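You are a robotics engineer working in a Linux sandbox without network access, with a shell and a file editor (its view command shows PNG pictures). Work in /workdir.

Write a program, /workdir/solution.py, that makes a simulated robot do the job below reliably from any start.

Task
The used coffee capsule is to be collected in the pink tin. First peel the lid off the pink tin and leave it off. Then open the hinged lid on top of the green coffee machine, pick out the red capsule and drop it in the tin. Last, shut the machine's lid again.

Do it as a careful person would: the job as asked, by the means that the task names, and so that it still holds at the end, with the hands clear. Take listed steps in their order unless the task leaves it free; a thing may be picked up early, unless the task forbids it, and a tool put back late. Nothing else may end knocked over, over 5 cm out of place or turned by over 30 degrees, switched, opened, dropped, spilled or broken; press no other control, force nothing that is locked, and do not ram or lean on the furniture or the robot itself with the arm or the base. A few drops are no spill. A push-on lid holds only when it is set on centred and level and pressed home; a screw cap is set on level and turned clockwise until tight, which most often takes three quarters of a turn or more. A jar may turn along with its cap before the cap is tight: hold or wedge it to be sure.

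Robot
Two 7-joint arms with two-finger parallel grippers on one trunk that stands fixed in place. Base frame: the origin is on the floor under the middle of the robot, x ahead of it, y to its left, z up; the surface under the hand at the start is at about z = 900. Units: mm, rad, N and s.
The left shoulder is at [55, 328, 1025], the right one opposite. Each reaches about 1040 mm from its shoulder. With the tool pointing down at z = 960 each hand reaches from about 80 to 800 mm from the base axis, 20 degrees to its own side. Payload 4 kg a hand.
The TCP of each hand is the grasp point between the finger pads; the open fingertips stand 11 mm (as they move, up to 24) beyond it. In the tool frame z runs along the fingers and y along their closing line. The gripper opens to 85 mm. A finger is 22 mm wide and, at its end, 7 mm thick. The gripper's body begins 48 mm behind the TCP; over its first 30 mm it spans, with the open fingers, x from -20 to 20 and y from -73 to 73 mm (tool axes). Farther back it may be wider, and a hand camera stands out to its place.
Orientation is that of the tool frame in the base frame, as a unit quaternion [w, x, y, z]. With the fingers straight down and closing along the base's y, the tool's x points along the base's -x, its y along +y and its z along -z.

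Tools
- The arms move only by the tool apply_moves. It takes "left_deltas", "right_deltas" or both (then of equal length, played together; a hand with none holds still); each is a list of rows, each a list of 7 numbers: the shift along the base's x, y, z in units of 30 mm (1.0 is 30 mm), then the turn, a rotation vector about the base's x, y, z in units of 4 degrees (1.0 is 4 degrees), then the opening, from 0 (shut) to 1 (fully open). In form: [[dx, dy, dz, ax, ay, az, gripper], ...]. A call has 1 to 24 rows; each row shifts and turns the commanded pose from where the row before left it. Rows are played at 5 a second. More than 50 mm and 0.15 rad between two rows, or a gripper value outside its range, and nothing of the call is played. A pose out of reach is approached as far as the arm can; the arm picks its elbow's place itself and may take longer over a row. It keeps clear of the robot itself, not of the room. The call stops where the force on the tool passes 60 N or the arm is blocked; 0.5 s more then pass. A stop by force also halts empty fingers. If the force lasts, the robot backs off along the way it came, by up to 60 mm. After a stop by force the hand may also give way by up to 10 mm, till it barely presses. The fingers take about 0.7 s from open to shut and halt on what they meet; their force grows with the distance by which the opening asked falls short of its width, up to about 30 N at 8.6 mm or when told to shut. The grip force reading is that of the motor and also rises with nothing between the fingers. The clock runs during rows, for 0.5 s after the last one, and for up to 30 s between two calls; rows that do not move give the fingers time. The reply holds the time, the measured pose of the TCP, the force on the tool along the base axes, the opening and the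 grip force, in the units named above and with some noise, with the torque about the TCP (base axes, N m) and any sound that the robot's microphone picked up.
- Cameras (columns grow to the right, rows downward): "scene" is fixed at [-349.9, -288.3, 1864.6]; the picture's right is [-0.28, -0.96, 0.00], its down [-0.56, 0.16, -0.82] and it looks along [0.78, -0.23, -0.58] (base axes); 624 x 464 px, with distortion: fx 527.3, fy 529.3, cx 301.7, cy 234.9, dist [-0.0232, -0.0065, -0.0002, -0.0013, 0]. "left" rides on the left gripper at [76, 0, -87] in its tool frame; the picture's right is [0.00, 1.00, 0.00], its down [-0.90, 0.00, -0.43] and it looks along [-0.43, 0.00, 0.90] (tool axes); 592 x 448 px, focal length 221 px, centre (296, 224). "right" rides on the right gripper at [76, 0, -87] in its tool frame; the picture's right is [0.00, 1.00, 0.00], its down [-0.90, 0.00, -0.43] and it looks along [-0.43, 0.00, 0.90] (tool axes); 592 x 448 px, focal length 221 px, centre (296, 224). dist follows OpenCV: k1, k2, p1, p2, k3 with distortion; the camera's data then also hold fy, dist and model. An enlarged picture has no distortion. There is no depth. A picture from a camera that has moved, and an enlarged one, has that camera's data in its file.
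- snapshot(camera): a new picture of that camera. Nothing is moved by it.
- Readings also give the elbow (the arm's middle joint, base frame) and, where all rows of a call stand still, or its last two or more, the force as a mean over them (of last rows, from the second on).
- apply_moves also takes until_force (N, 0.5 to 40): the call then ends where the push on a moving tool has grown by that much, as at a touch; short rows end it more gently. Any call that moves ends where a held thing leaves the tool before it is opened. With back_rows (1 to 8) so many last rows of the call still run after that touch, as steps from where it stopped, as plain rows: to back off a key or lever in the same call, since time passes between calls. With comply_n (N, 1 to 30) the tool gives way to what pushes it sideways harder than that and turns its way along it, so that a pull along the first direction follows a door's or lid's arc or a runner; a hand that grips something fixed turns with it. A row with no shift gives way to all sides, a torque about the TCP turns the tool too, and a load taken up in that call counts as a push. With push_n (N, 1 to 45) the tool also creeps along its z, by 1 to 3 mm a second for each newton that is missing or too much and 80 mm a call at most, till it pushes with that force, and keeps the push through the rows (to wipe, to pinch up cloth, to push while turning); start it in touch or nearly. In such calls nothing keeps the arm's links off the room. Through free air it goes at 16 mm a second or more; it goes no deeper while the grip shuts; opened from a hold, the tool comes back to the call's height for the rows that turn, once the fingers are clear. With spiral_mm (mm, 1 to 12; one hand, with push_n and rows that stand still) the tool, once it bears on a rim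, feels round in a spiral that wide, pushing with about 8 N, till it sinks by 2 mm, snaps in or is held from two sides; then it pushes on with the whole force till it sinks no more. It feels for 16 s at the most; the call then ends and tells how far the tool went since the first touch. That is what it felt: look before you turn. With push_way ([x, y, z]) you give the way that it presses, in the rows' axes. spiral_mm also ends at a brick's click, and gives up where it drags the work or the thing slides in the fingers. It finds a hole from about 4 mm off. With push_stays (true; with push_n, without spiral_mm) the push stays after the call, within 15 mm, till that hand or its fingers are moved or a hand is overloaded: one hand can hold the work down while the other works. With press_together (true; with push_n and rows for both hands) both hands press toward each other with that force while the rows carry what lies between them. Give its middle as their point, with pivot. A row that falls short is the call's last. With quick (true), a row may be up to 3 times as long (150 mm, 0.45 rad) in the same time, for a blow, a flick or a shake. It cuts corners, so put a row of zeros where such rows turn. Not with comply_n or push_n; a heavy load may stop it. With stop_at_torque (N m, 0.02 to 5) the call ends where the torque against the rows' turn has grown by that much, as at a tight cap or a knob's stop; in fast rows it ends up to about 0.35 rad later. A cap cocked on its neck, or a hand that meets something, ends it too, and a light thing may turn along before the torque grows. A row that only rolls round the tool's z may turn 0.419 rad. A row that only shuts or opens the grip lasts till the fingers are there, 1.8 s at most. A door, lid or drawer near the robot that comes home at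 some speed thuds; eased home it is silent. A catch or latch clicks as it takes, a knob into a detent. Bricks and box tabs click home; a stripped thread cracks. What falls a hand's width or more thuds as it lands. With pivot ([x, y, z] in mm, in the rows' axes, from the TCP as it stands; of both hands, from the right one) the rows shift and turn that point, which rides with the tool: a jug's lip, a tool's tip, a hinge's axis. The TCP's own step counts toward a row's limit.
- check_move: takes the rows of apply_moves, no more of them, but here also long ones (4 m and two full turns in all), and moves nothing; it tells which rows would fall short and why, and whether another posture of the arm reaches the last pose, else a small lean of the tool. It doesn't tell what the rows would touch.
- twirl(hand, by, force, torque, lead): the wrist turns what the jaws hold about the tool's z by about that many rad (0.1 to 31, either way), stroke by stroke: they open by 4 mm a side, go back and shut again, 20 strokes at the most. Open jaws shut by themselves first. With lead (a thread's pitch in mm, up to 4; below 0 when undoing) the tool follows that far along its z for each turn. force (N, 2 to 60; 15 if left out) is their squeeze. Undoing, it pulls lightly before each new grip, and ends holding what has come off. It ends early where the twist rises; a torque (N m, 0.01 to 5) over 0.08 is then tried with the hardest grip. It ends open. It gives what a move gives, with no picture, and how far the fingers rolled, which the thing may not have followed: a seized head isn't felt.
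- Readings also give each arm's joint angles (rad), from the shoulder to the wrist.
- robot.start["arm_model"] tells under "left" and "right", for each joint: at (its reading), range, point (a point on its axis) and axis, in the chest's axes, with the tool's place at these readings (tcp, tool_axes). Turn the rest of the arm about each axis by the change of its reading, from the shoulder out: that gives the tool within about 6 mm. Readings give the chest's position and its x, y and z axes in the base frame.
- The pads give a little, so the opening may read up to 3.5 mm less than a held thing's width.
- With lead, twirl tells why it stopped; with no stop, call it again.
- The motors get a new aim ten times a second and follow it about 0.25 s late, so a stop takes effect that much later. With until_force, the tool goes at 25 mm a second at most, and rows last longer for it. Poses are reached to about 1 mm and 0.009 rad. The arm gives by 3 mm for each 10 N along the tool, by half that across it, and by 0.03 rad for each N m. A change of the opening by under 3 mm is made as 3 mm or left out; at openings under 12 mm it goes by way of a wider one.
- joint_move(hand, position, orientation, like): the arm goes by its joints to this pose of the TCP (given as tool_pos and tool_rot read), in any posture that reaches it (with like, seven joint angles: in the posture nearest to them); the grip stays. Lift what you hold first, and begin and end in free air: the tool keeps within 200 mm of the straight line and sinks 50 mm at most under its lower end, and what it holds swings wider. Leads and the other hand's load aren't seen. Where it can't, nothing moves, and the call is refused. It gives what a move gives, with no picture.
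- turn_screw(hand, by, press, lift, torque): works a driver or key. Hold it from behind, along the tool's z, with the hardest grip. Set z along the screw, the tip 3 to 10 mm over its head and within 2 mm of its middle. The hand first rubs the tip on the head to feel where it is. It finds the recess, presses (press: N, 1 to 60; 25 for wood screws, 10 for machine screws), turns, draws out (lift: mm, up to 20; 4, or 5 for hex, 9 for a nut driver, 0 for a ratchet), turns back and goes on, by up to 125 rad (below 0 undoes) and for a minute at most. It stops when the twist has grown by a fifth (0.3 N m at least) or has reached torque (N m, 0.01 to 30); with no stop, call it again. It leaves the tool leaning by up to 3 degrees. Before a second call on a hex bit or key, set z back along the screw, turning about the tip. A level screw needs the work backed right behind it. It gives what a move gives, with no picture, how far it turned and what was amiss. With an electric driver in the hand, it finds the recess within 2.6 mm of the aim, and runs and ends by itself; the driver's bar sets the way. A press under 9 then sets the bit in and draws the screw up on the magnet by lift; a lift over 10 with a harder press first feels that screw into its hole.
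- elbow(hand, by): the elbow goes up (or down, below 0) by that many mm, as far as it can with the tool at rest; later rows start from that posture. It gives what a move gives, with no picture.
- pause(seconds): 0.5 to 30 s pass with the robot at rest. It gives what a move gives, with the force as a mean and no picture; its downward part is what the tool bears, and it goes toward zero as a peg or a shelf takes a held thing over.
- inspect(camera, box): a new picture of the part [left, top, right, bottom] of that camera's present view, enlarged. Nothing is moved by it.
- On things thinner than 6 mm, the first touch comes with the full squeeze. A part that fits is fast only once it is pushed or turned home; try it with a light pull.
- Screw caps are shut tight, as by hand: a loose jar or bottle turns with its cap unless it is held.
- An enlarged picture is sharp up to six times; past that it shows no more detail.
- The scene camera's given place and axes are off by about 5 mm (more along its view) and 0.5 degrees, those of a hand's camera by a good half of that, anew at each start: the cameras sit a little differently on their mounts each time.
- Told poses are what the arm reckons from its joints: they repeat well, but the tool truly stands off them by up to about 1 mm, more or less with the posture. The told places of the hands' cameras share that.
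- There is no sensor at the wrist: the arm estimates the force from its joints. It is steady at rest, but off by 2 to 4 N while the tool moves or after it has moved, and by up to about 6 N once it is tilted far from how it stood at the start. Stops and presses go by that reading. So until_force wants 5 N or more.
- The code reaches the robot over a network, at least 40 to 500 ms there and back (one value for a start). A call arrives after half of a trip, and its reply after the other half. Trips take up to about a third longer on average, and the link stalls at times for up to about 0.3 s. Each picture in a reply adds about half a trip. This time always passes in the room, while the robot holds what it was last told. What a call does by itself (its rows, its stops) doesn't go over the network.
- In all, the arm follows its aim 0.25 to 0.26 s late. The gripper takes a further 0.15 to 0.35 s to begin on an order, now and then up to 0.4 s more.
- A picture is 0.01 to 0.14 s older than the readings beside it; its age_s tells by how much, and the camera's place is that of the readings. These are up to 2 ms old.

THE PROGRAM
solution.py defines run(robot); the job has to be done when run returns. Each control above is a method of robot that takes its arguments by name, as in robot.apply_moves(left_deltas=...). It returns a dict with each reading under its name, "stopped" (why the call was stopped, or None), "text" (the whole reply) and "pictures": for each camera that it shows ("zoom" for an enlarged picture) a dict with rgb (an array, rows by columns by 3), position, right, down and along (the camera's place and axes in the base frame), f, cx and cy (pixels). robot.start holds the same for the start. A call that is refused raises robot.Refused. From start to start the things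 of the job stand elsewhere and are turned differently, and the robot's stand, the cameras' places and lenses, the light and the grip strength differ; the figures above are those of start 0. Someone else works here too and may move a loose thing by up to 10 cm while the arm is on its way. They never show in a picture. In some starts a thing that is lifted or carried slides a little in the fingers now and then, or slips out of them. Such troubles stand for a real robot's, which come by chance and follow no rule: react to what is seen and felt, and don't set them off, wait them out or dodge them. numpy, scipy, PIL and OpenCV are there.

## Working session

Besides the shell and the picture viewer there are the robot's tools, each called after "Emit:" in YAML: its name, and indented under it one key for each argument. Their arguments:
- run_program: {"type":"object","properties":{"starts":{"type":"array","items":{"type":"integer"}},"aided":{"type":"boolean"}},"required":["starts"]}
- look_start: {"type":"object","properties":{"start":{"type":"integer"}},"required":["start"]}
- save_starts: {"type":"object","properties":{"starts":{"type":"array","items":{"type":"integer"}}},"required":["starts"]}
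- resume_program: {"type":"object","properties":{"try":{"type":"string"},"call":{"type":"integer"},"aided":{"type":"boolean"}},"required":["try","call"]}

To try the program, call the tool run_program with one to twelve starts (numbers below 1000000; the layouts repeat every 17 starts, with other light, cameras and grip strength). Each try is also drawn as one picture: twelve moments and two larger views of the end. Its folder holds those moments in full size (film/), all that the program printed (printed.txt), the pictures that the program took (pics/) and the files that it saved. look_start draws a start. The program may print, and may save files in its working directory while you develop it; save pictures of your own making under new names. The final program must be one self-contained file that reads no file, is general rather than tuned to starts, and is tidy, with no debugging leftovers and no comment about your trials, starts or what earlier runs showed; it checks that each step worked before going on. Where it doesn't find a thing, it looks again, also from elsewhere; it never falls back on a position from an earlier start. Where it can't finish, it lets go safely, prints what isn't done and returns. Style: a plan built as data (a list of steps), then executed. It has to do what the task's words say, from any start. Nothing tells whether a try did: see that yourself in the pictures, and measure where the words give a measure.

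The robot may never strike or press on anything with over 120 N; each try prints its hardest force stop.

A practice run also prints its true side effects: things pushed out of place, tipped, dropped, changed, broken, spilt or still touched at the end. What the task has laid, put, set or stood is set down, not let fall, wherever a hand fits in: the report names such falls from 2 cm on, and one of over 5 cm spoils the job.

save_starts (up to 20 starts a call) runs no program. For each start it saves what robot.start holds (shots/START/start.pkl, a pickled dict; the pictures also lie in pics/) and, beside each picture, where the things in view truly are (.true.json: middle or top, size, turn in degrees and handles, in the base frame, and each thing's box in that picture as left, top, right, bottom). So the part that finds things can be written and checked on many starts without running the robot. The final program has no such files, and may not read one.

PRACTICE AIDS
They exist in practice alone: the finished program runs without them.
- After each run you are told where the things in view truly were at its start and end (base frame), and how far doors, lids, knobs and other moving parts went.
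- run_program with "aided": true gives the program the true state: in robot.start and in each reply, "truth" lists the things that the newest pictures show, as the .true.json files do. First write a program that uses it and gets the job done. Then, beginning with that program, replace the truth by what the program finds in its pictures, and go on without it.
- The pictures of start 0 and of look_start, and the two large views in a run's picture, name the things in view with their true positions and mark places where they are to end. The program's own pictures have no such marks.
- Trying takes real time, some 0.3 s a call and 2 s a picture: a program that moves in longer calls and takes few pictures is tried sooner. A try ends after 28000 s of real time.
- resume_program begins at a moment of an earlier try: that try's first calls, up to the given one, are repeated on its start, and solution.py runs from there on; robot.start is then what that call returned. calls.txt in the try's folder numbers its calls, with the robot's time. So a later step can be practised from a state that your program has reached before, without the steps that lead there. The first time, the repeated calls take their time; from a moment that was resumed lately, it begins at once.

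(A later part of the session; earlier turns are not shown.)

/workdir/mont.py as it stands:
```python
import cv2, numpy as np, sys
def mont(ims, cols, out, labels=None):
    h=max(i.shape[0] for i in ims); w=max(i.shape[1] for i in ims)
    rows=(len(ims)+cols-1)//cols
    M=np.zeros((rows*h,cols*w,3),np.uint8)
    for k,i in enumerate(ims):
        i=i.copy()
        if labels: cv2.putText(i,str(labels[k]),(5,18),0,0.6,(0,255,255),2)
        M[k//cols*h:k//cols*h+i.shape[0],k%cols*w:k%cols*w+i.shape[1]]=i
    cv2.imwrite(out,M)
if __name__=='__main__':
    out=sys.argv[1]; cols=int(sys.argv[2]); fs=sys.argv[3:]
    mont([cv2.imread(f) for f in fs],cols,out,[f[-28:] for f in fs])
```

```bash
cd /workdir; cat > solution.py <<'E'
import numpy as np, cv2, os, sys
def run(robot):
    print(os.getcwd(), sys.version, [m for m in dir(robot) if not m.startswith('_')])
    for t in robot.start['truth']:
        print(t)
    for t in robot.start['truth']:
        pass
    r=robot.inspect(camera='scene', box=[365,345,465,450])
    print(r['text']); print({k:v for k,v in r['pictures']['zoom'].items() if k!='rgb'}, r['pictures']['zoom']['rgb'].shape)
    r=robot.inspect(camera='scene', box=[425,200,595,345])
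    r=robot.check_move(right_deltas=[[0,0,1,0,0,0,1]])
    print(r)
E
```

```text
(no output)
```

Emit:
run_program:
  starts: [16]
  aided: true

```text
start 16: the program ran to its end; ended at 1 s after 3 calls; force stops 0; side effects: none; picture: runs/003_start16/film.png
truly, at the start (base frame, mm): tea tin middle [350.0, -464.0, 956.0], turned 118.0 degrees; capsule lid middle [777.0, -532.0, 1113.0], turned to -0.0 degrees (shut 0.0, open 95.0); lid middle [350.0, -464.0, 1007.0], turned 118.0 degrees; waste knob middle [518.0, 229.0, 908.0], turned to -0.0 degrees (shut 0.0, open 70.0)
truly, at the end (base frame, mm): tea tin middle [350.0, -464.0, 956.0], turned 118.0 degrees; capsule lid middle [777.0, -532.0, 1113.0], turned to -0.0 degrees (shut 0.0, open 95.0); lid middle [350.0, -464.0, 1007.0], turned 118.0 degrees; waste knob middle [518.0, 229.0, 908.0], turned to -0.0 degrees (shut 0.0, open 70.0)
truly, parts that move: capsule lid turns from 0 (shut) to 95 (open) degrees: -0 at the start, -0 to -0 on the way, -0 at the end; waste knob turns from 0 (shut) to 70 (open) degrees: -0 at the start, -0 to -0 on the way, -0 at the end
/workdir/runs/003_start16 3.13.15 (main, Aug  5 2026, 12:25:43) [GCC 15.3.0] ['Refused', 'start']
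{'name': 'tea tin', 'centre': [350.0, -464.0, 956.0], 'size': [74.0, 74.0, 113.0], 'yaw': 118.0, 'tilt': 0, 'foot_top_z': [900.0, 1013.0]}
{'name': 'capsule lid', 'centre': [777.0, -532.0, 1113.0], 'handles': [[723.0, -475.0, 1103.0]], 'moves': 'turns', 'axis': [0.73, 0.68, 0.0], 'pivot': [820.0, -579.0, 1129.0], 'now': -0.0, 'shut_open': [0.0, 95.0]}
{'name': 'lid', 'centre': [350.0, -464.0, 1007.0], 'size': [82.0, 82.0, 18.0], 'yaw': 118.0, 'tilt': 0, 'foot_top_z': [998.0, 1016.0]}
{'name': 'waste knob', 'centre': [518.0, 229.0, 908.0], 'handles': [[518.0, 229.0, 910.0]], 'moves': 'turns', 'axis': [0.0, 0.0, 1.0], 'pivot': [518.0, 229.0, 898.0], 'now': -0.0, 'shut_open': [0.0, 70.0]}
4.32 times; it has an f, cx and cy of its own
{'position': array([-401.5, -578.4, 1580.3]), 'right': array([ 0.4069, -0.9135,  0.    ]), 'down': array([-0.3493, -0.1556, -0.924 ]), 'along': array([ 0.8441,  0.376 , -0.3824]), 'f': 2237.6, 'cx': -181.3, 'cy': -475.0, 'age_s': 0.08} (458, 624, 3)
{'stopped': None, 'text': 'every row is in reach', 'every row is in reach': '', 'truth': [{'name': 'tea tin', 'centre': [350.0, -464.0, 956.0], 'size': [74.0, 74.0, 113.0], 'yaw': 118.0, 'tilt': 0, 'foot_top_z': [900.0, 1013.0]}, {'name': 'capsule lid', 'centre': [777.0, -532.0, 1113.0], 'handles': [[723.0, -475.0, 1103.0]], 'moves': 'turns', 'axis': [0.73, 0.68, 0.0], 'pivot': [820.0, -579.0, 1129.0], 'now': -0.0, 'shut_open': [0.0, 95.0]}, {'name': 'lid', 'centre': [350.0, -464.0, 1007.0], 'size': [82.0, 82.0, 18.0], 'yaw': 118.0, 'tilt': 0, 'foot_top_z': [998.0, 1016.0]}, {'name': 'waste knob', 'centre': [518.0, 229.0, 908.0], 'handles': [[518.0, 229.0, 910.0]], 'moves': 'turns', 'axis': [0.0, 0.0, 1.0], 'pivot': [518.0, 229.0, 898.0], 'now': -0.0, 'shut_open': [0.0, 70.0]}], 'pictures': {}}
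```

```bash
cd /workdir; ls -R runs/003_start16; cat runs/003_start16/calls.txt; python3 mont.py v/a.png 2 runs/003_start16/pics/*zoom*.png
```

```text
runs/003_start16:
calls.txt
film
film.png
pics
printed.txt
solution.py

runs/003_start16/film:
00_0s.png
01_0s.png
02_0s.png
03_0s.png
04_0s.png
05_0s.png
06_1s.png
07_1s.png
08_1s.png
09_1s.png
10_1s.png
11_1s.png

runs/003_start16/pics:
000_left.json
000_left.png
000_right.json
000_right.png
000_scene.json
000_scene.png
001_zoom.json
001_zoom.png
002_zoom.json
002_zoom.png
1 0.2 s inspect
2 0.7 s inspect
3 1.1 s check_move
```

View /workdir/v/a.png

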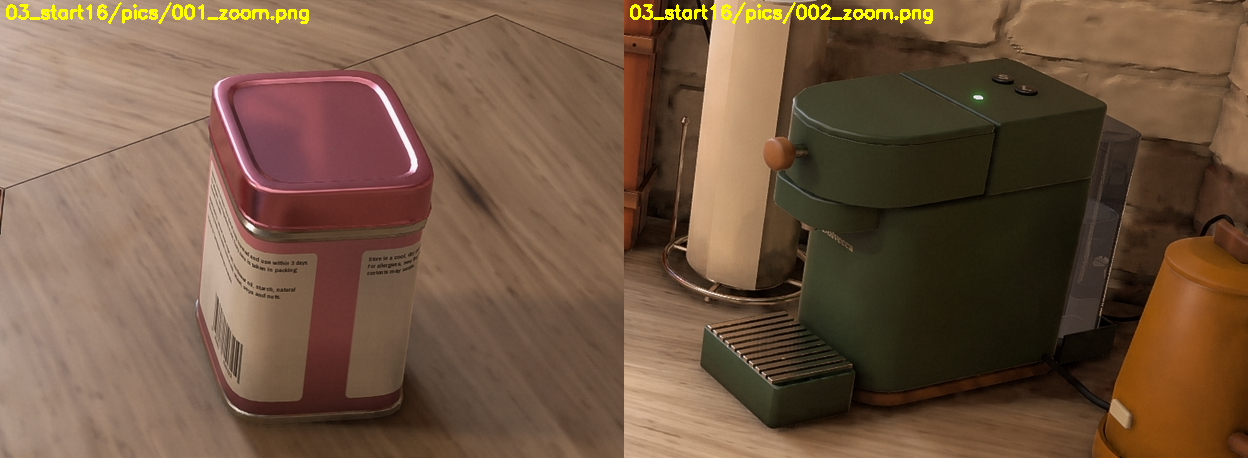

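View /workdir/runs/003_start16/film.png

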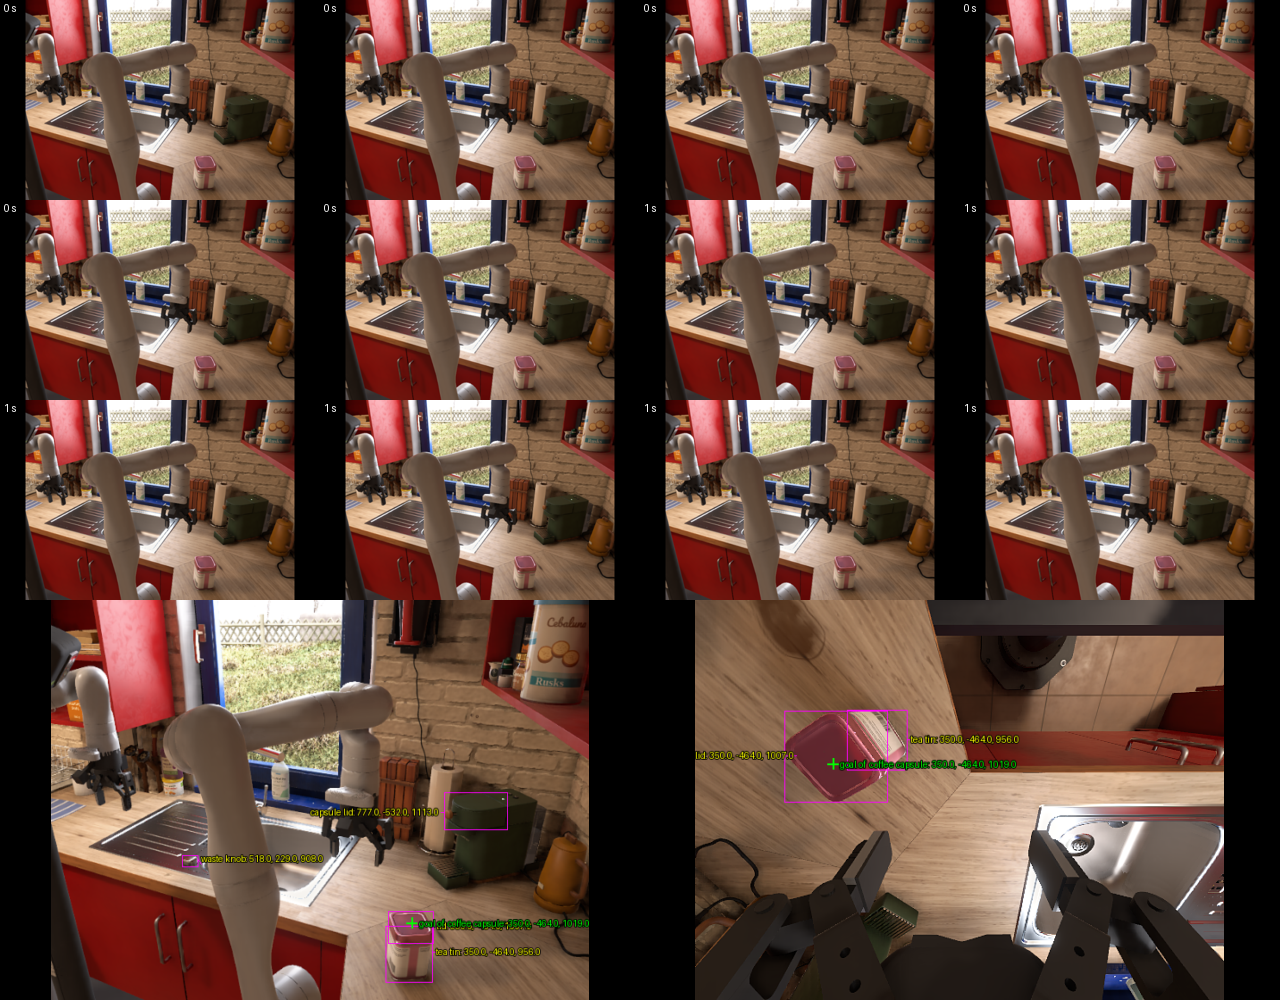

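```bash
cd /workdir; cat > geo.py <<'E'
import numpy as np, cv2, pickle, json
def load(s): return pickle.load(open(f'/workdir/shots/{s}/start.pkl','rb'))
def loadpic(path):
    d=json.load(open(path.replace('.png','.json')))
    d={k:(np.array(v) if isinstance(v,list) else v) for k,v in d.items()}
    d['rgb']=cv2.imread(path)[:,:,::-1].copy()
    return d
def proj(c,P):
    P=np.asarray(P,float)-c['position']
    z=P@c['along']; x=P@c['right']/z; y=P@c['down']/z
    if 'dist' in c:
        k1,k2,p1,p2,k3=c['dist']; r=x*x+y*y; g=1+k1*r+k2*r*r+k3*r**3
        x,y=x*g+2*p1*x*y+p2*(r+2*x*x), y*g+p1*(r+2*y*y)+2*p2*x*y
    return np.stack([c['f']*x+c['cx'],c.get('fy',c['f'])*y+c['cy']],-1)
def ray(c,uv):
    uv=np.asarray(uv,float)
    x=(uv[...,0]-c['cx'])/c['f']; y=(uv[...,1]-c['cy'])/c.get('fy',c['f'])
    if 'dist' in c:
        k1,k2,p1,p2,k3=c['dist']; x0,y0=x,y
        for _ in range(8):
            r=x*x+y*y; g=1+k1*r+k2*r*r+k3*r**3
            x,y=(x0-2*p1*x*y-p2*(r+2*x*x))/g,(y0-p1*(r+2*y*y)-2*p2*x*y)/g
    return x[...,None]*c['right']+y[...,None]*c['down']+c['along']
def onz(c,uv,z):
    d=ray(c,uv); return c['position']+d*((z-c['position'][2])/d[...,2])[...,None]
def tri(obs):
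    A=np.zeros((3,3)); b=np.zeros(3)
    for c,uv in obs:
        d=ray(c,uv); d/=np.linalg.norm(d); M=np.eye(3)-np.outer(d,d); A+=M; b+=M@c['position']
    return np.linalg.solve(A,b)
def ortho(c,z,x0,x1,y0,y1,res):
    xs=np.arange(x1,x0,-res); ys=np.arange(y1,y0,-res)
    X,Y=np.meshgrid(xs,ys,indexing='ij')
    uv=proj(c,np.stack([X,Y,np.full_like(X,z,dtype=float)],-1)).astype(np.float32)
    return cv2.remap(c['rgb'],uv[...,0],uv[...,1],cv2.INTER_LINEAR)
E
python3 -c "
from geo import *
from mont import mont
ims=[]
for s,z in [(5,900),(3,900),(10,900),(7,900)]:
    c=load(s)['pictures']['scene']
    im=ortho(c,z,-400,1100,-1200,300,2.)[:,:,::-1].copy()
    for x in range(-400,1101,100):
        cv2.line(im,(0,(1100-x)//2),(750,(1100-x)//2),(0,255,255) if x%500==0 else (90,90,90),1); cv2.putText(im,str(x),(0,(1100-x)//2),0,.4,(0,255,255))
    for y in range(-1200,301,100):
        cv2.line(im,((300-y)//2,0),((300-y)//2,750),(0,255,255) if y%500==0 else (90,90,90),1); cv2.putText(im,str(y),((300-y)//2,745),0,.4,(0,255,255))
    ims.append(im)
mont(ims,2,'v/a.png')
c=lambda s:load(s)['pictures']['scene']
print('shelf bottom front left',tri([(c(7),(82,1113-928)),(c(8),(746-624,1079-928)),(c(11),(708-624,218)),(c(2),(1113-624,96))]))
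print('shelf bottom front right',tri([(c(7),(471,1018-928)),(c(8),(1079-624,1068-928)),(c(11),(1071-624,73)),(c(0),(1119-624,1176-928)),(c(13),(443,668-464))]))
print('towel top',tri([(c(7),(105,1223-928)),(c(8),(742-624,1197-928)),(c(11),(737-624,327)),(c(5),(730-624,797-464)),(c(16),(455,1123-928))]))
print('kettle top',tri([(c(7),(203,1122-928)),(c(8),(847-624,1180-928)),(c(2),(1206-624,262)),(c(16),(606,1205-928))]))
"

```

```text
shelf bottom front left [ 897.56593292 -505.03105587 1416.77866307]
shelf bottom front right [ 139.34698986 -723.31814957 1424.4109239 ]
towel top [ 909.83851127 -429.84808325 1175.18918044]
kettle top [ 739.76946473 -775.85271054 1088.80836846]
```

View /workdir/v/a.png

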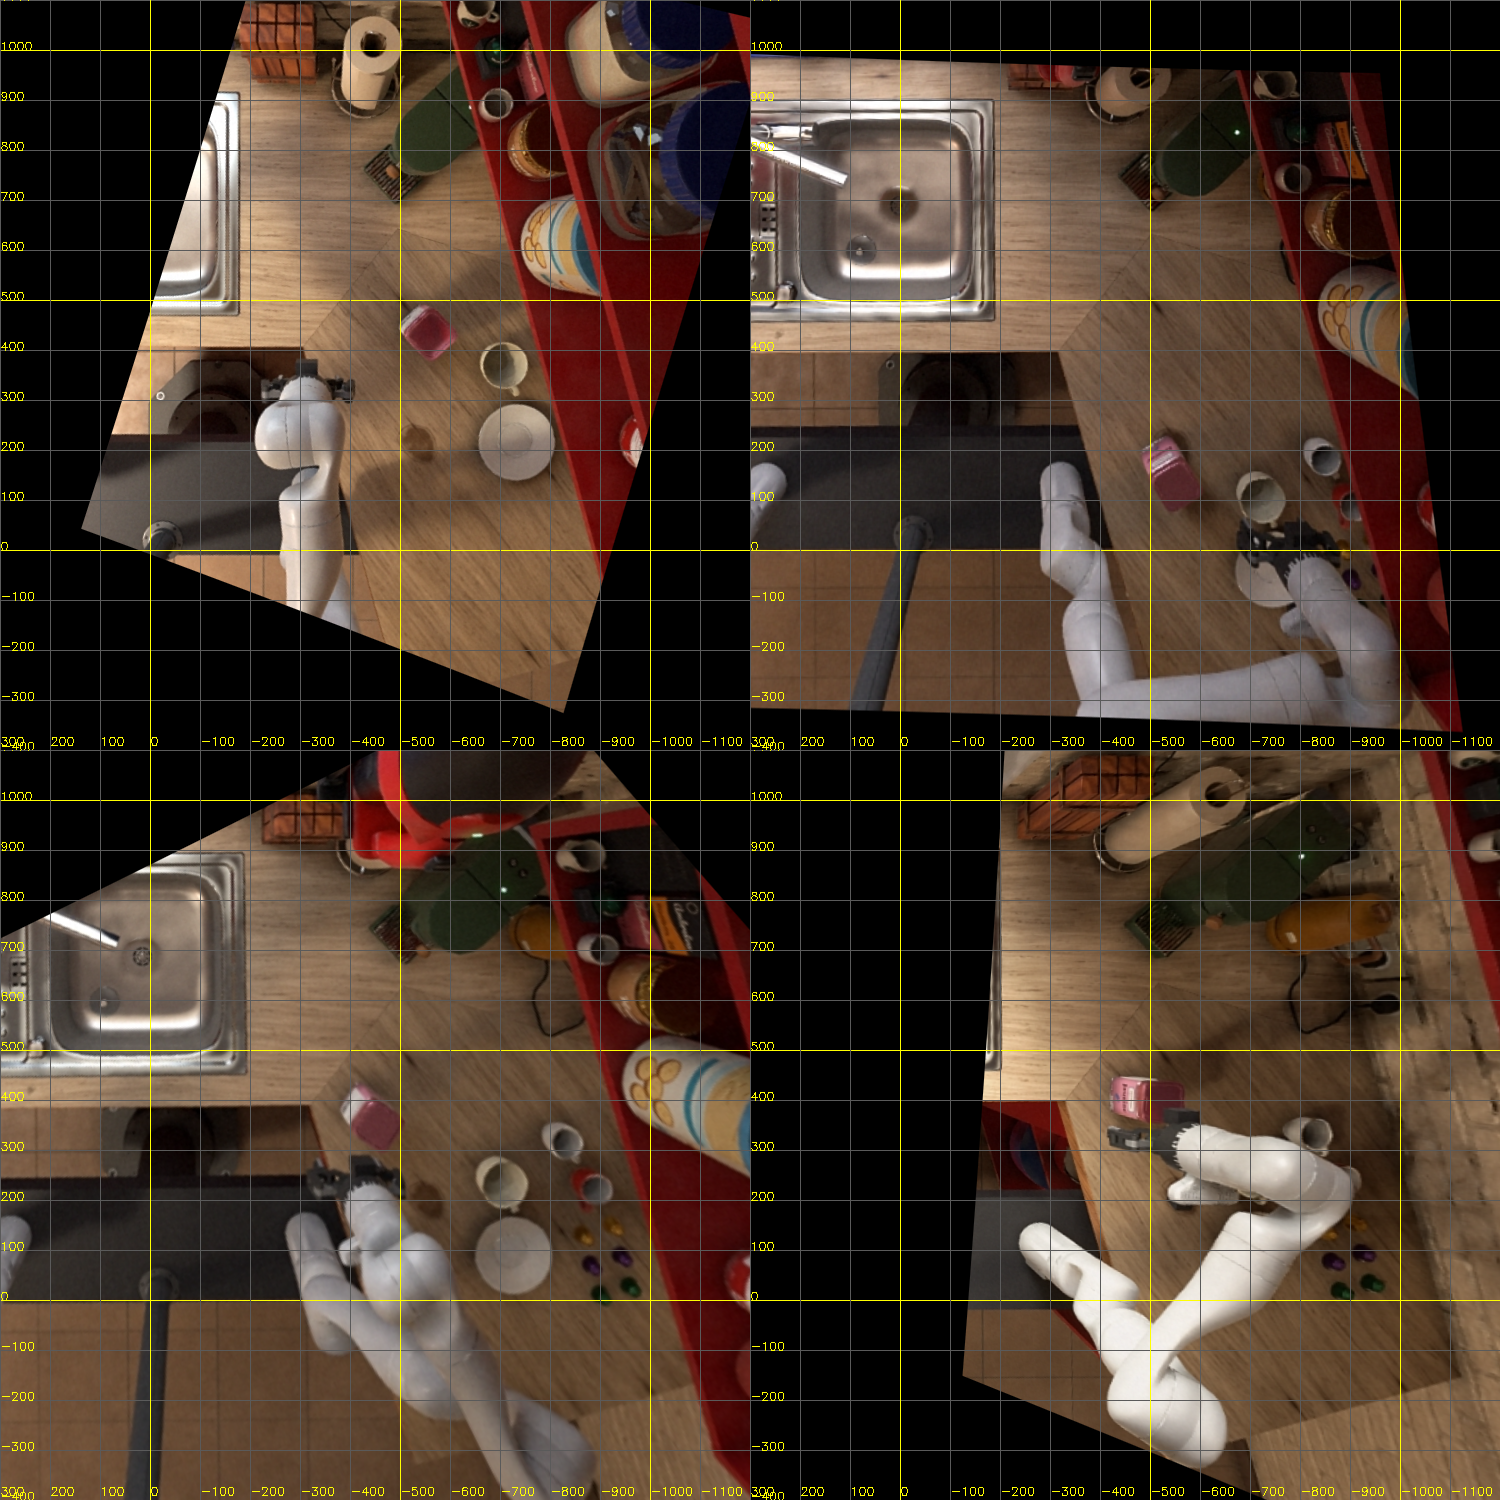

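```bash
cd /workdir; cat > lib.py <<'E'
import numpy as np, cv2
from scipy.spatial.transform import Rotation as Rot
UP=np.array([0,0,1.])
def unit(v): v=np.asarray(v,float); return v/np.linalg.norm(v)
def hd(a): return np.array([np.cos(a),np.sin(a),0.])
def rv(v): return Rot.from_rotvec(v).as_matrix()
def logr(R): return Rot.from_matrix(R).as_rotvec()
def quat2R(q): return Rot.from_quat([q[1],q[2],q[3],q[0]]).as_matrix()
def R2quat(R): q=Rot.from_matrix(R).as_quat(); return [float(q[3]),float(q[0]),float(q[1]),float(q[2])]
def frame(z,x):
    z=unit(z); x=np.asarray(x,float); x=unit(x-z*(x@z)); return np.stack([x,np.cross(z,x),z],1)
def tool(yaw,pitch,flip=False):
    """fingers lean from straight down by pitch toward heading yaw; camera on the near/under side unless flip"""
    z=hd(yaw)*np.sin(pitch)-UP*np.cos(pitch); x=-hd(yaw)*np.cos(pitch)-UP*np.sin(pitch)
    return frame(z,-x if flip else x)
def rod(a,t):
    K=np.array([[0,-a[2],a[1]],[a[2],0,-a[0]],[-a[1],a[0],0]]); return np.eye(3)+np.sin(t)*K+(1-np.cos(t))*K@K
class Arm:
    def __init__(s,start,hand):
        m=start['arm_model'][hand]; C=np.array(start['chest axes']).T; o=np.array(start['chest position'])
        s.at=np.array(m['at']); s.lim=np.array(m['range']); s.P=np.array(m['point'])@C.T+o
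        s.A=np.array([unit(a) for a in m['axis']])@C.T; s.tcp=C@np.array(m['tcp'])+o
        s.R=C@np.array(m['tool_axes']).T
    def fk(s,q):
        R=np.eye(3); t=np.zeros(3); P=[];A=[]
        for i in range(7):
            P.append(R@s.P[i]+t); A.append(R@s.A[i])
            Q=rod(s.A[i],q[i]-s.at[i]); t=t+R@(s.P[i]-Q@s.P[i]); R=R@Q
        return R@s.tcp+t,R@s.R,np.array(P),np.array(A)
    def ik(s,p,R,q,n=60):
        q=np.array(q,float)
        for _ in range(n):
            tp,tR,P,A=s.fk(q)
            e=np.r_[(p-tp)/300,logr(R@tR.T)]
            if np.linalg.norm(e)<1e-3: return q
            J=np.r_[np.cross(A,tp-P).T/300,A.T]
            d=J.T@np.linalg.solve(J@J.T+1e-3*np.eye(6),e)
            q=np.clip(q+d*min(1,.4/np.abs(d).max()),s.lim[:,0]+.03,s.lim[:,1]-.03)
        return None
class Bot:
    def __init__(s,robot):
        s.r=robot; s.last=robot.start; s.verbose=True
        s.grip={h:min(1,s.last[h+'_gripper_width']/85) for h in('left','right')}
        s.truth={}; s.note(robot.start)
    def note(s,r):
        if 'right_tool_pos' in r: s.last=r
        for t in r.get('truth',[]) or []: s.truth[t['name']]=t
        return r
    def pose(s,h): return np.array(s.last[h+'_tool_pos']),quat2R(s.last[h+'_tool_rot'])
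    def q(s,h): return np.array(s.last[h+'_joint angles'])
    def show(s,h,tag=''):
        l=s.last
        print(tag,h,'t',l['clock'],'p',l[h+'_tool_pos'],'F',l[h+'_wrist_force'],'T',l[h+'_ft_torque'],'w',l[h+'_gripper_width'],'gf',l[h+'_finger_force'],'q',l[h+'_joint angles'],'el',l[h+'_elbow'],'STOP '+str(l['stopped']) if l['stopped'] else '', *[x for x in l['text'].split('\n') if 'sound' in x or 'heard' in x])
    def rows(s,h,poses,step,turn,grip):
        p,R=s.pose(h); rows=[]
        for p2,R2 in poses:
            p2=p if p2 is None else np.asarray(p2,float); R2=R if R2 is None else R2
            d=p2-p; w=logr(R2@R.T); n=max(1,int(np.ceil(max(np.linalg.norm(d)/step,np.linalg.norm(w)/turn))))
            rows+=[[*(d/n/30).tolist(),*(np.degrees(w)/n/4).tolist(),grip]]*n; p,R=p2,R2
        return rows
    def path(s,h,poses,step=35,turn=.12,grip=None,tag='',hold=0,**kw):
        if grip is not None: s.grip[h]=grip
        rows=s.rows(h,poses,step,turn,s.grip[h])+[[0,0,0,0,0,0,s.grip[h]]]*hold
        for i in range(0,len(rows),24):
            r=s.note(s.r.apply_moves(**{h+'_deltas':rows[i:i+24]},**kw))
            if r['stopped']: break
        if s.verbose: s.show(h,tag)
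        return r
    def go(s,h,p=None,R=None,**kw): return s.path(h,[(p,R)],**kw)
    def by(s,h,d,**kw): return s.go(h,s.pose(h)[0]+np.asarray(d,float),**kw)
    def jaws(s,h,g,tag='jaws'):
        s.grip[h]=g; r=s.note(s.r.apply_moves(**{h+'_deltas':[[0,0,0,0,0,0,g]]})); s.show(h,tag); return r
    def joint(s,h,p,R,like=None,tag='joint'):
        kw={} if like is None else {'like':[float(x) for x in like]}
        r=s.note(s.r.joint_move(hand=h,position=[float(x) for x in p],orientation=R2quat(R),**kw)); s.show(h,tag); return r
    def snap(s,c): return s.note(s.r.snapshot(camera=c))['pictures'][c]
    def zoom(s,c,box): return s.note(s.r.inspect(camera=c,box=[int(b) for b in box]))['pictures']['zoom']
    def zoomat(s,c,P,rad,pic=None):
        from geo import proj
        pic=pic or s.snap(c); u=proj(pic,P); r=rad*pic['f']/((np.asarray(P)-pic['position'])@pic['along'])
        H,W=pic['rgb'].shape[:2]
        return s.zoom(c,[max(0,u[0]-r*W/H),max(0,u[1]-r),min(W,u[0]+r*W/H),min(H,u[1]+r)])
E
cat > solution.py <<'E'
import sys; sys.path.insert(0,'/workdir')
from lib import *
def run(robot):
    b=Bot(robot); m=b.truth['capsule lid']; K=np.array(m['handles'][0]); H=np.array(m['pivot'])
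    u=unit((H-K)*[1,1,0]); yaw=np.arctan2(u[1],u[0])
    tin=np.array(b.truth['lid']['centre'])
    r=b.go('right',tin+[0,0,110],tool(np.radians(28),0),tag='overtin'); print(r['text'], list(r['pictures']))
    b.zoomat('right',tin,60)
    r=b.go('right',K-u*160+UP*60,tool(yaw,np.radians(30)),tag='front')
    b.zoomat('right',K,110)
    r=b.go('right',K-u*60+UP*0,tool(yaw,np.radians(60)),tag='front')
    b.zoomat('right',K,80)
    b.snap('scene')
E
```

```text
(no output)
```

Emit:
run_program:
  starts: [16]
  aided: true

```text
start 16: the program ran to its end; ended at 11 s after 10 calls; force stops 0; side effects: none; picture: runs/004_start16/film.png
truly, at the start (base frame, mm): tea tin middle [350.0, -464.0, 956.0], turned 118.0 degrees; capsule lid middle [777.0, -532.0, 1113.0], turned to -0.0 degrees (shut 0.0, open 95.0); lid middle [350.0, -464.0, 1007.0], turned 118.0 degrees; waste knob middle [518.0, 229.0, 908.0], turned to -0.0 degrees (shut 0.0, open 70.0)
truly, at the end (base frame, mm): tea tin middle [350.0, -464.0, 956.0], turned 118.0 degrees; capsule lid middle [777.0, -532.0, 1113.0], turned to -0.0 degrees (shut 0.0, open 95.0); cup stand middle [739.0, -492.0, 920.0], turned -137.0 degrees; kitchen roll middle [917.0, -437.0, 1040.0], turned -90.0 degrees; coffee machine middle [835.0, -595.0, 1014.0], turned -137.0 degrees; large cup button middle [854.0, -633.0, 1130.0], slid to -0.0 (shut 0.0, open 2.0); waste knob middle [518.0, 229.0, 908.0], turned to -0.0 degrees (shut 0.0, open 70.0); charger cord middle [964.0, -504.0, 1079.0]; kitchen roll holder middle [917.0, -437.0, 1064.0], turned -104.0 degrees; slatted wooden block middle [953.0, -283.0, 1031.0], turned -91.0 degrees; frother button middle [716.0, -725.0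, 954.0], slid to -0.0 (shut 0.0, open 2.0); frother lid middle [739.0, -770.0, 1080.0], turned -152.0 degrees; lid middle [350.0, -464.0, 1007.0], turned 118.0 degrees; water tank middle [912.0, -677.0, 1005.0], turned -137.0 degrees; milk frother middle [720.0, -780.0, 992.0], turned -152.0 degrees; small white pot middle [761.0, -562.0, 1445.0], turned -90.0 degrees
truly, parts that move: capsule lid turns from 0 (shut) to 95 (open) degrees: -0 at the start, -0 to -0 on the way, -0 at the end; waste knob turns from 0 (shut) to 70 (open) degrees: -0 at the start, -0 to -0 on the way, -0 at the end; large cup button slides from 0 (shut) to 2 (open) mm: -0 at the start, -0 to -0 on the way, -0 at the end; small cup button slides from 0 (shut) to 2 (open) mm: -0 at the start, -0 to -0 on the way, -0 at the end; frother button slides from 0 (shut) to 2 (open) mm: -0 at the start, -0 to -0 on the way, -0 at the end
overtin right t 1.9 p [350.0, -463.8, 1117.4] F [2.3, 0.7, -1.1] T [-0.02, 0.49, 0.16] w 85.3 gf 0.1 q [-2.363, -0.159, -1.679, 1.59, -0.161, 1.536, -1.96] el [103.2, -270.0, 1439.1] 
clock: 1.9
left_tool_pos: [373.9, 335.1, 1129.3]
left_tool_rot: [0.001, 0.0, 1.0, 0.0]
left_wrist_force: [1.1, 0.1, 0.5]
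left_ft_torque: [-0.11, 0.24, -0.02]
left_gripper_width: 85.3
left_finger_force: 0.2
left_joint angles: [-1.114, 0.611, -1.922, 1.569, 0.583, 1.77, 2.395]
left_elbow: [152.1, 549.1, 1373.0]
right_tool_pos: [350.0, -463.8, 1117.4]
right_tool_rot: [0.0, -0.243, 0.97, 0.001]
right_wrist_force: [2.3, 0.7, -1.1]
right_ft_torque: [-0.02, 0.49, 0.16]
right_gripper_width: 85.3
right_finger_force: 0.1
right_joint angles: [-2.363, -0.159, -1.679, 1.59, -0.161, 1.536, -1.96]
right_elbow: [103.2, -270.0, 1439.1]
right joints allow a turn about the tool's z of: [1.92, -5.061]
chest position: [0.0, 0.0, 1024.9]
chest axes: [[1.0, 0.0, 0.0], [0.0, 1.0, 0.0], [0.0, 0.0, 1.0]] []
front right t 6.5 p [605.8, -361.5, 1161.2] F [2.5, 1.4, 0.3] T [-0.1, 0.31, -0.27] w 85.3 gf 0.0 q [-2.555, -1.189, -0.663, 1.204, -1.457, 2.014, -3.063] el [383.1, -107.0, 1177.9] 
front right t 9.3 p [682.6, -430.7, 1102.9] F [1.6, 1.9, 0.8] T [-0.22, 0.35, -0.31] w 85.3 gf 0.1 q [-2.457, -1.553, -0.721, 1.632, -1.642, 1.386, -3.018] el [381.9, -59.1, 1028.1]
```

```bash
cd /workdir; ls runs/004_start16/pics/*.png; python3 mont.py v/a.png 3 $(ls runs/004_start16/pics/*.png | grep -v 000_)
```

```text
runs/004_start16/pics/000_left.png
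runs/004_start16/pics/000_right.png
runs/004_start16/pics/000_scene.png
runs/004_start16/pics/002_right.png
runs/004_start16/pics/003_zoom.png
runs/004_start16/pics/006_right.png
runs/004_start16/pics/007_zoom.png
runs/004_start16/pics/009_right.png
runs/004_start16/pics/010_zoom.png
runs/004_start16/pics/011_scene.png
```

View /workdir/v/a.png

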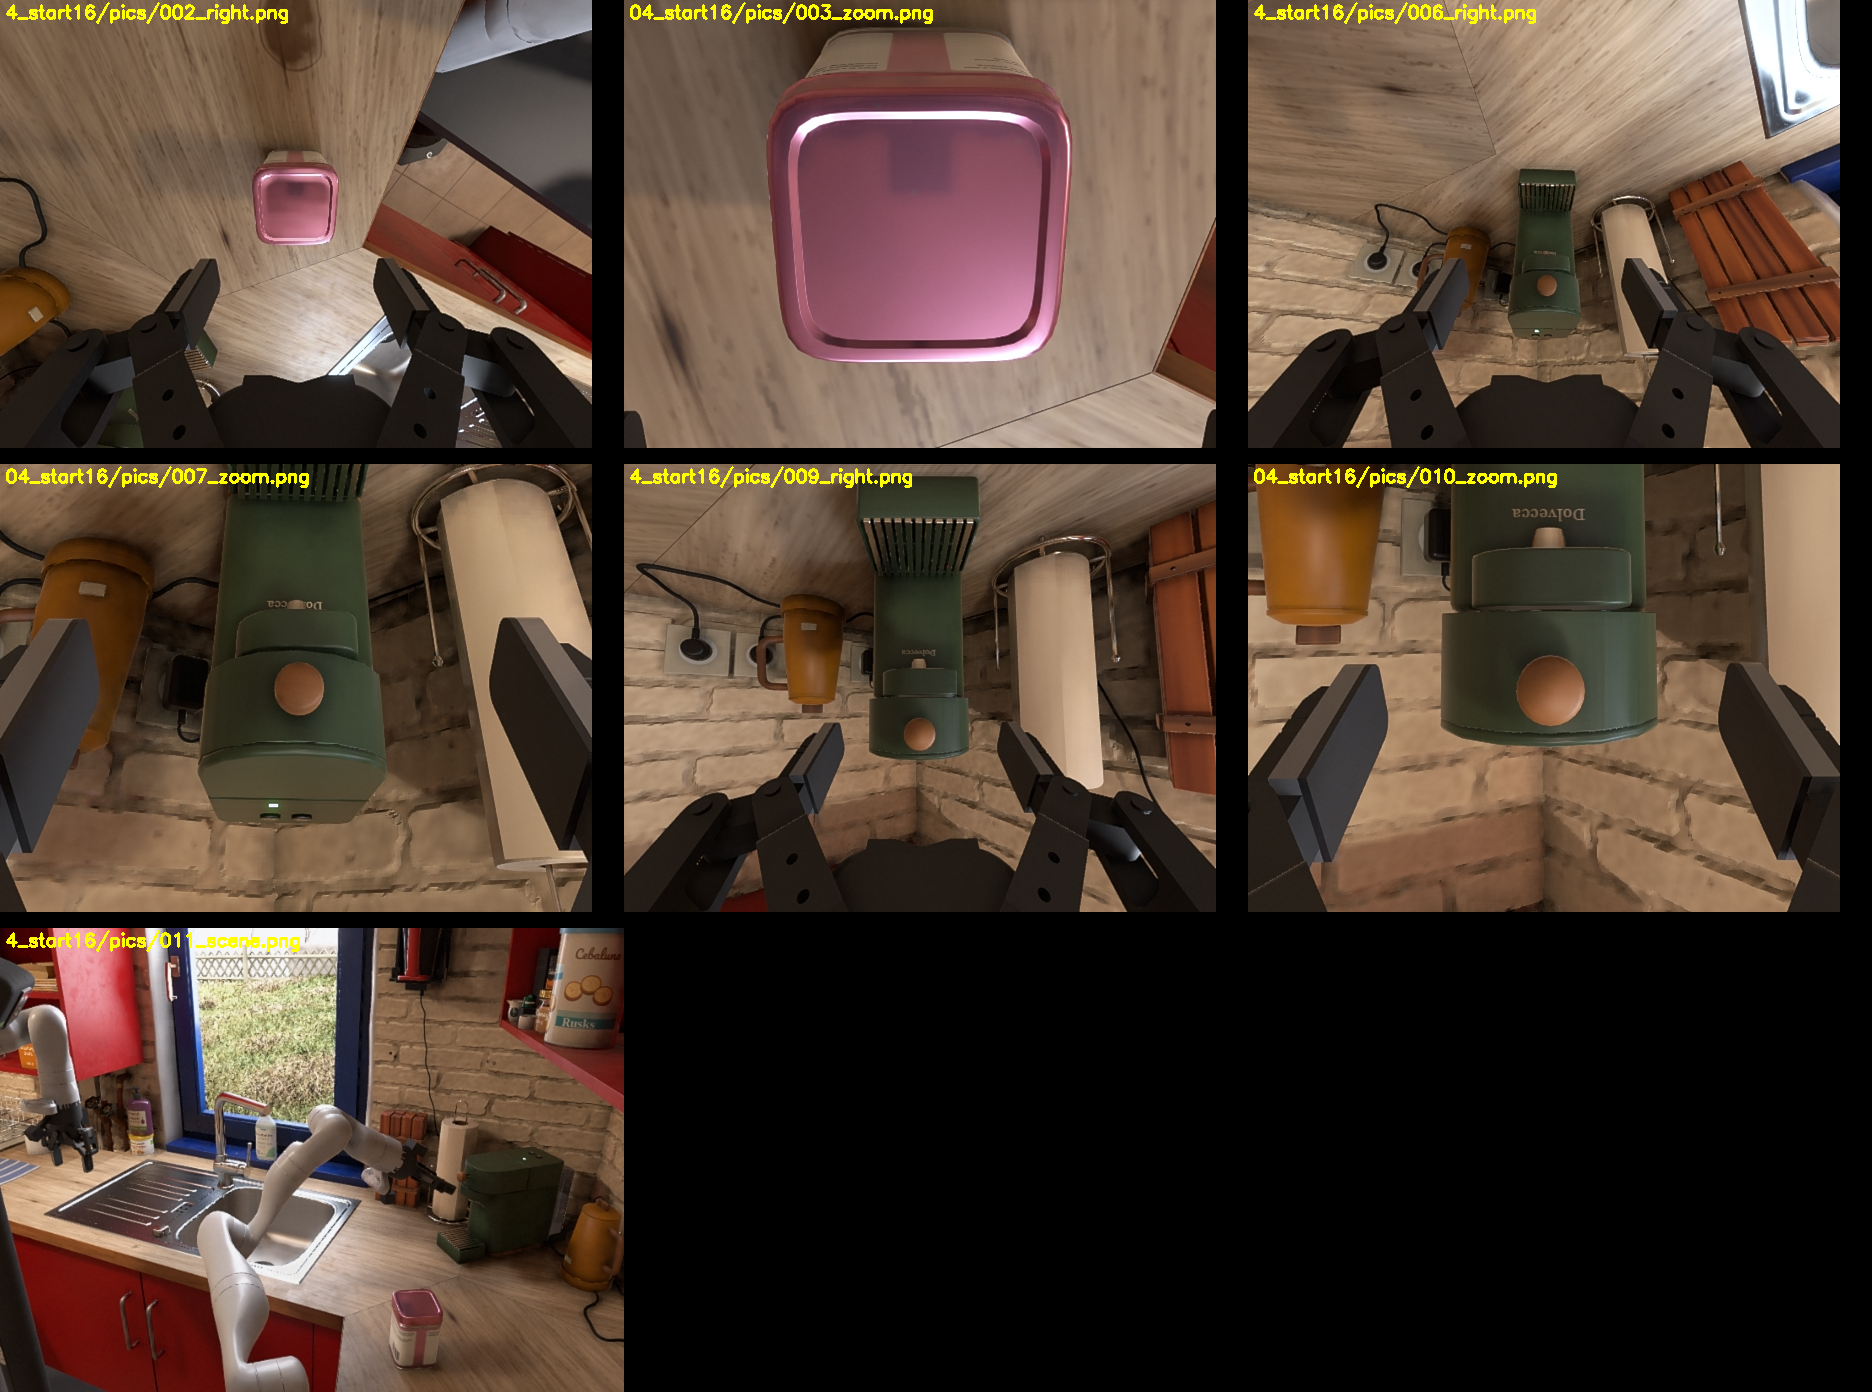

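```bash
cd /workdir; python3 -c "
from geo import *
from lib import *
np.set_printoptions(precision=1,suppress=True)
c=loadpic('runs/004_start16/pics/003_zoom.png')
a=np.radians(28); e1=hd(a); e2=hd(a+np.pi/2)
for uv in [(770-624,200),(1069-624,200),(918-624,361),(918-624,92),(918-624,72),(792-624,220),(1048-624,220),(918-624,349),(918-624,111)]:
    print(uv,[np.array([(onz(c,uv,z)-[350,-464,0])@e for e in (e1,e2)]) for z in (1016,1012,998)])
c1=loadpic('runs/004_start16/pics/007_zoom.png');c2=loadpic('runs/004_start16/pics/010_zoom.png')
k=tri([(c1,(299,689-464)),(c2,(1551-1248,690-464))]); print(k, 68/c2['f']*((k-c2['position'])@c2['along']))
"

```

```text
(146, 200) [array([-10.2, -38.3]), array([ -8.8, -39.1]), array([ -3.9, -42. ])]
(445, 200) [array([-10.5,  37.5]), array([-9.1, 38.3]), array([-4.3, 41.1])]
(294, 361) [array([37.1, -0.7]), array([39.5, -0.7]), array([47.8, -0.8])]
(294, 92) [array([-37.4,  -0.8]), array([-36.6,  -0.8]), array([-33.8,  -0.9])]
(294, 72) [array([-42.1,  -0.8]), array([-41.4,  -0.8]), array([-38.9,  -0.9])]
(168, 220) [array([ -4.8, -33.1]), array([ -3.3, -33.8]), array([  2. , -36.3])]
(424, 220) [array([-5.1, 32.6]), array([-3.6, 33.3]), array([ 1.7, 35.7])]
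(294, 349) [array([33.2, -0.7]), array([35.5, -0.7]), array([43.6, -0.8])]
(294, 111) [array([-32.9,  -0.8]), array([-32. ,  -0.8]), array([-28.8,  -0.9])]
[ 724.4 -473.8 1102.9] 24.325607818612404
```

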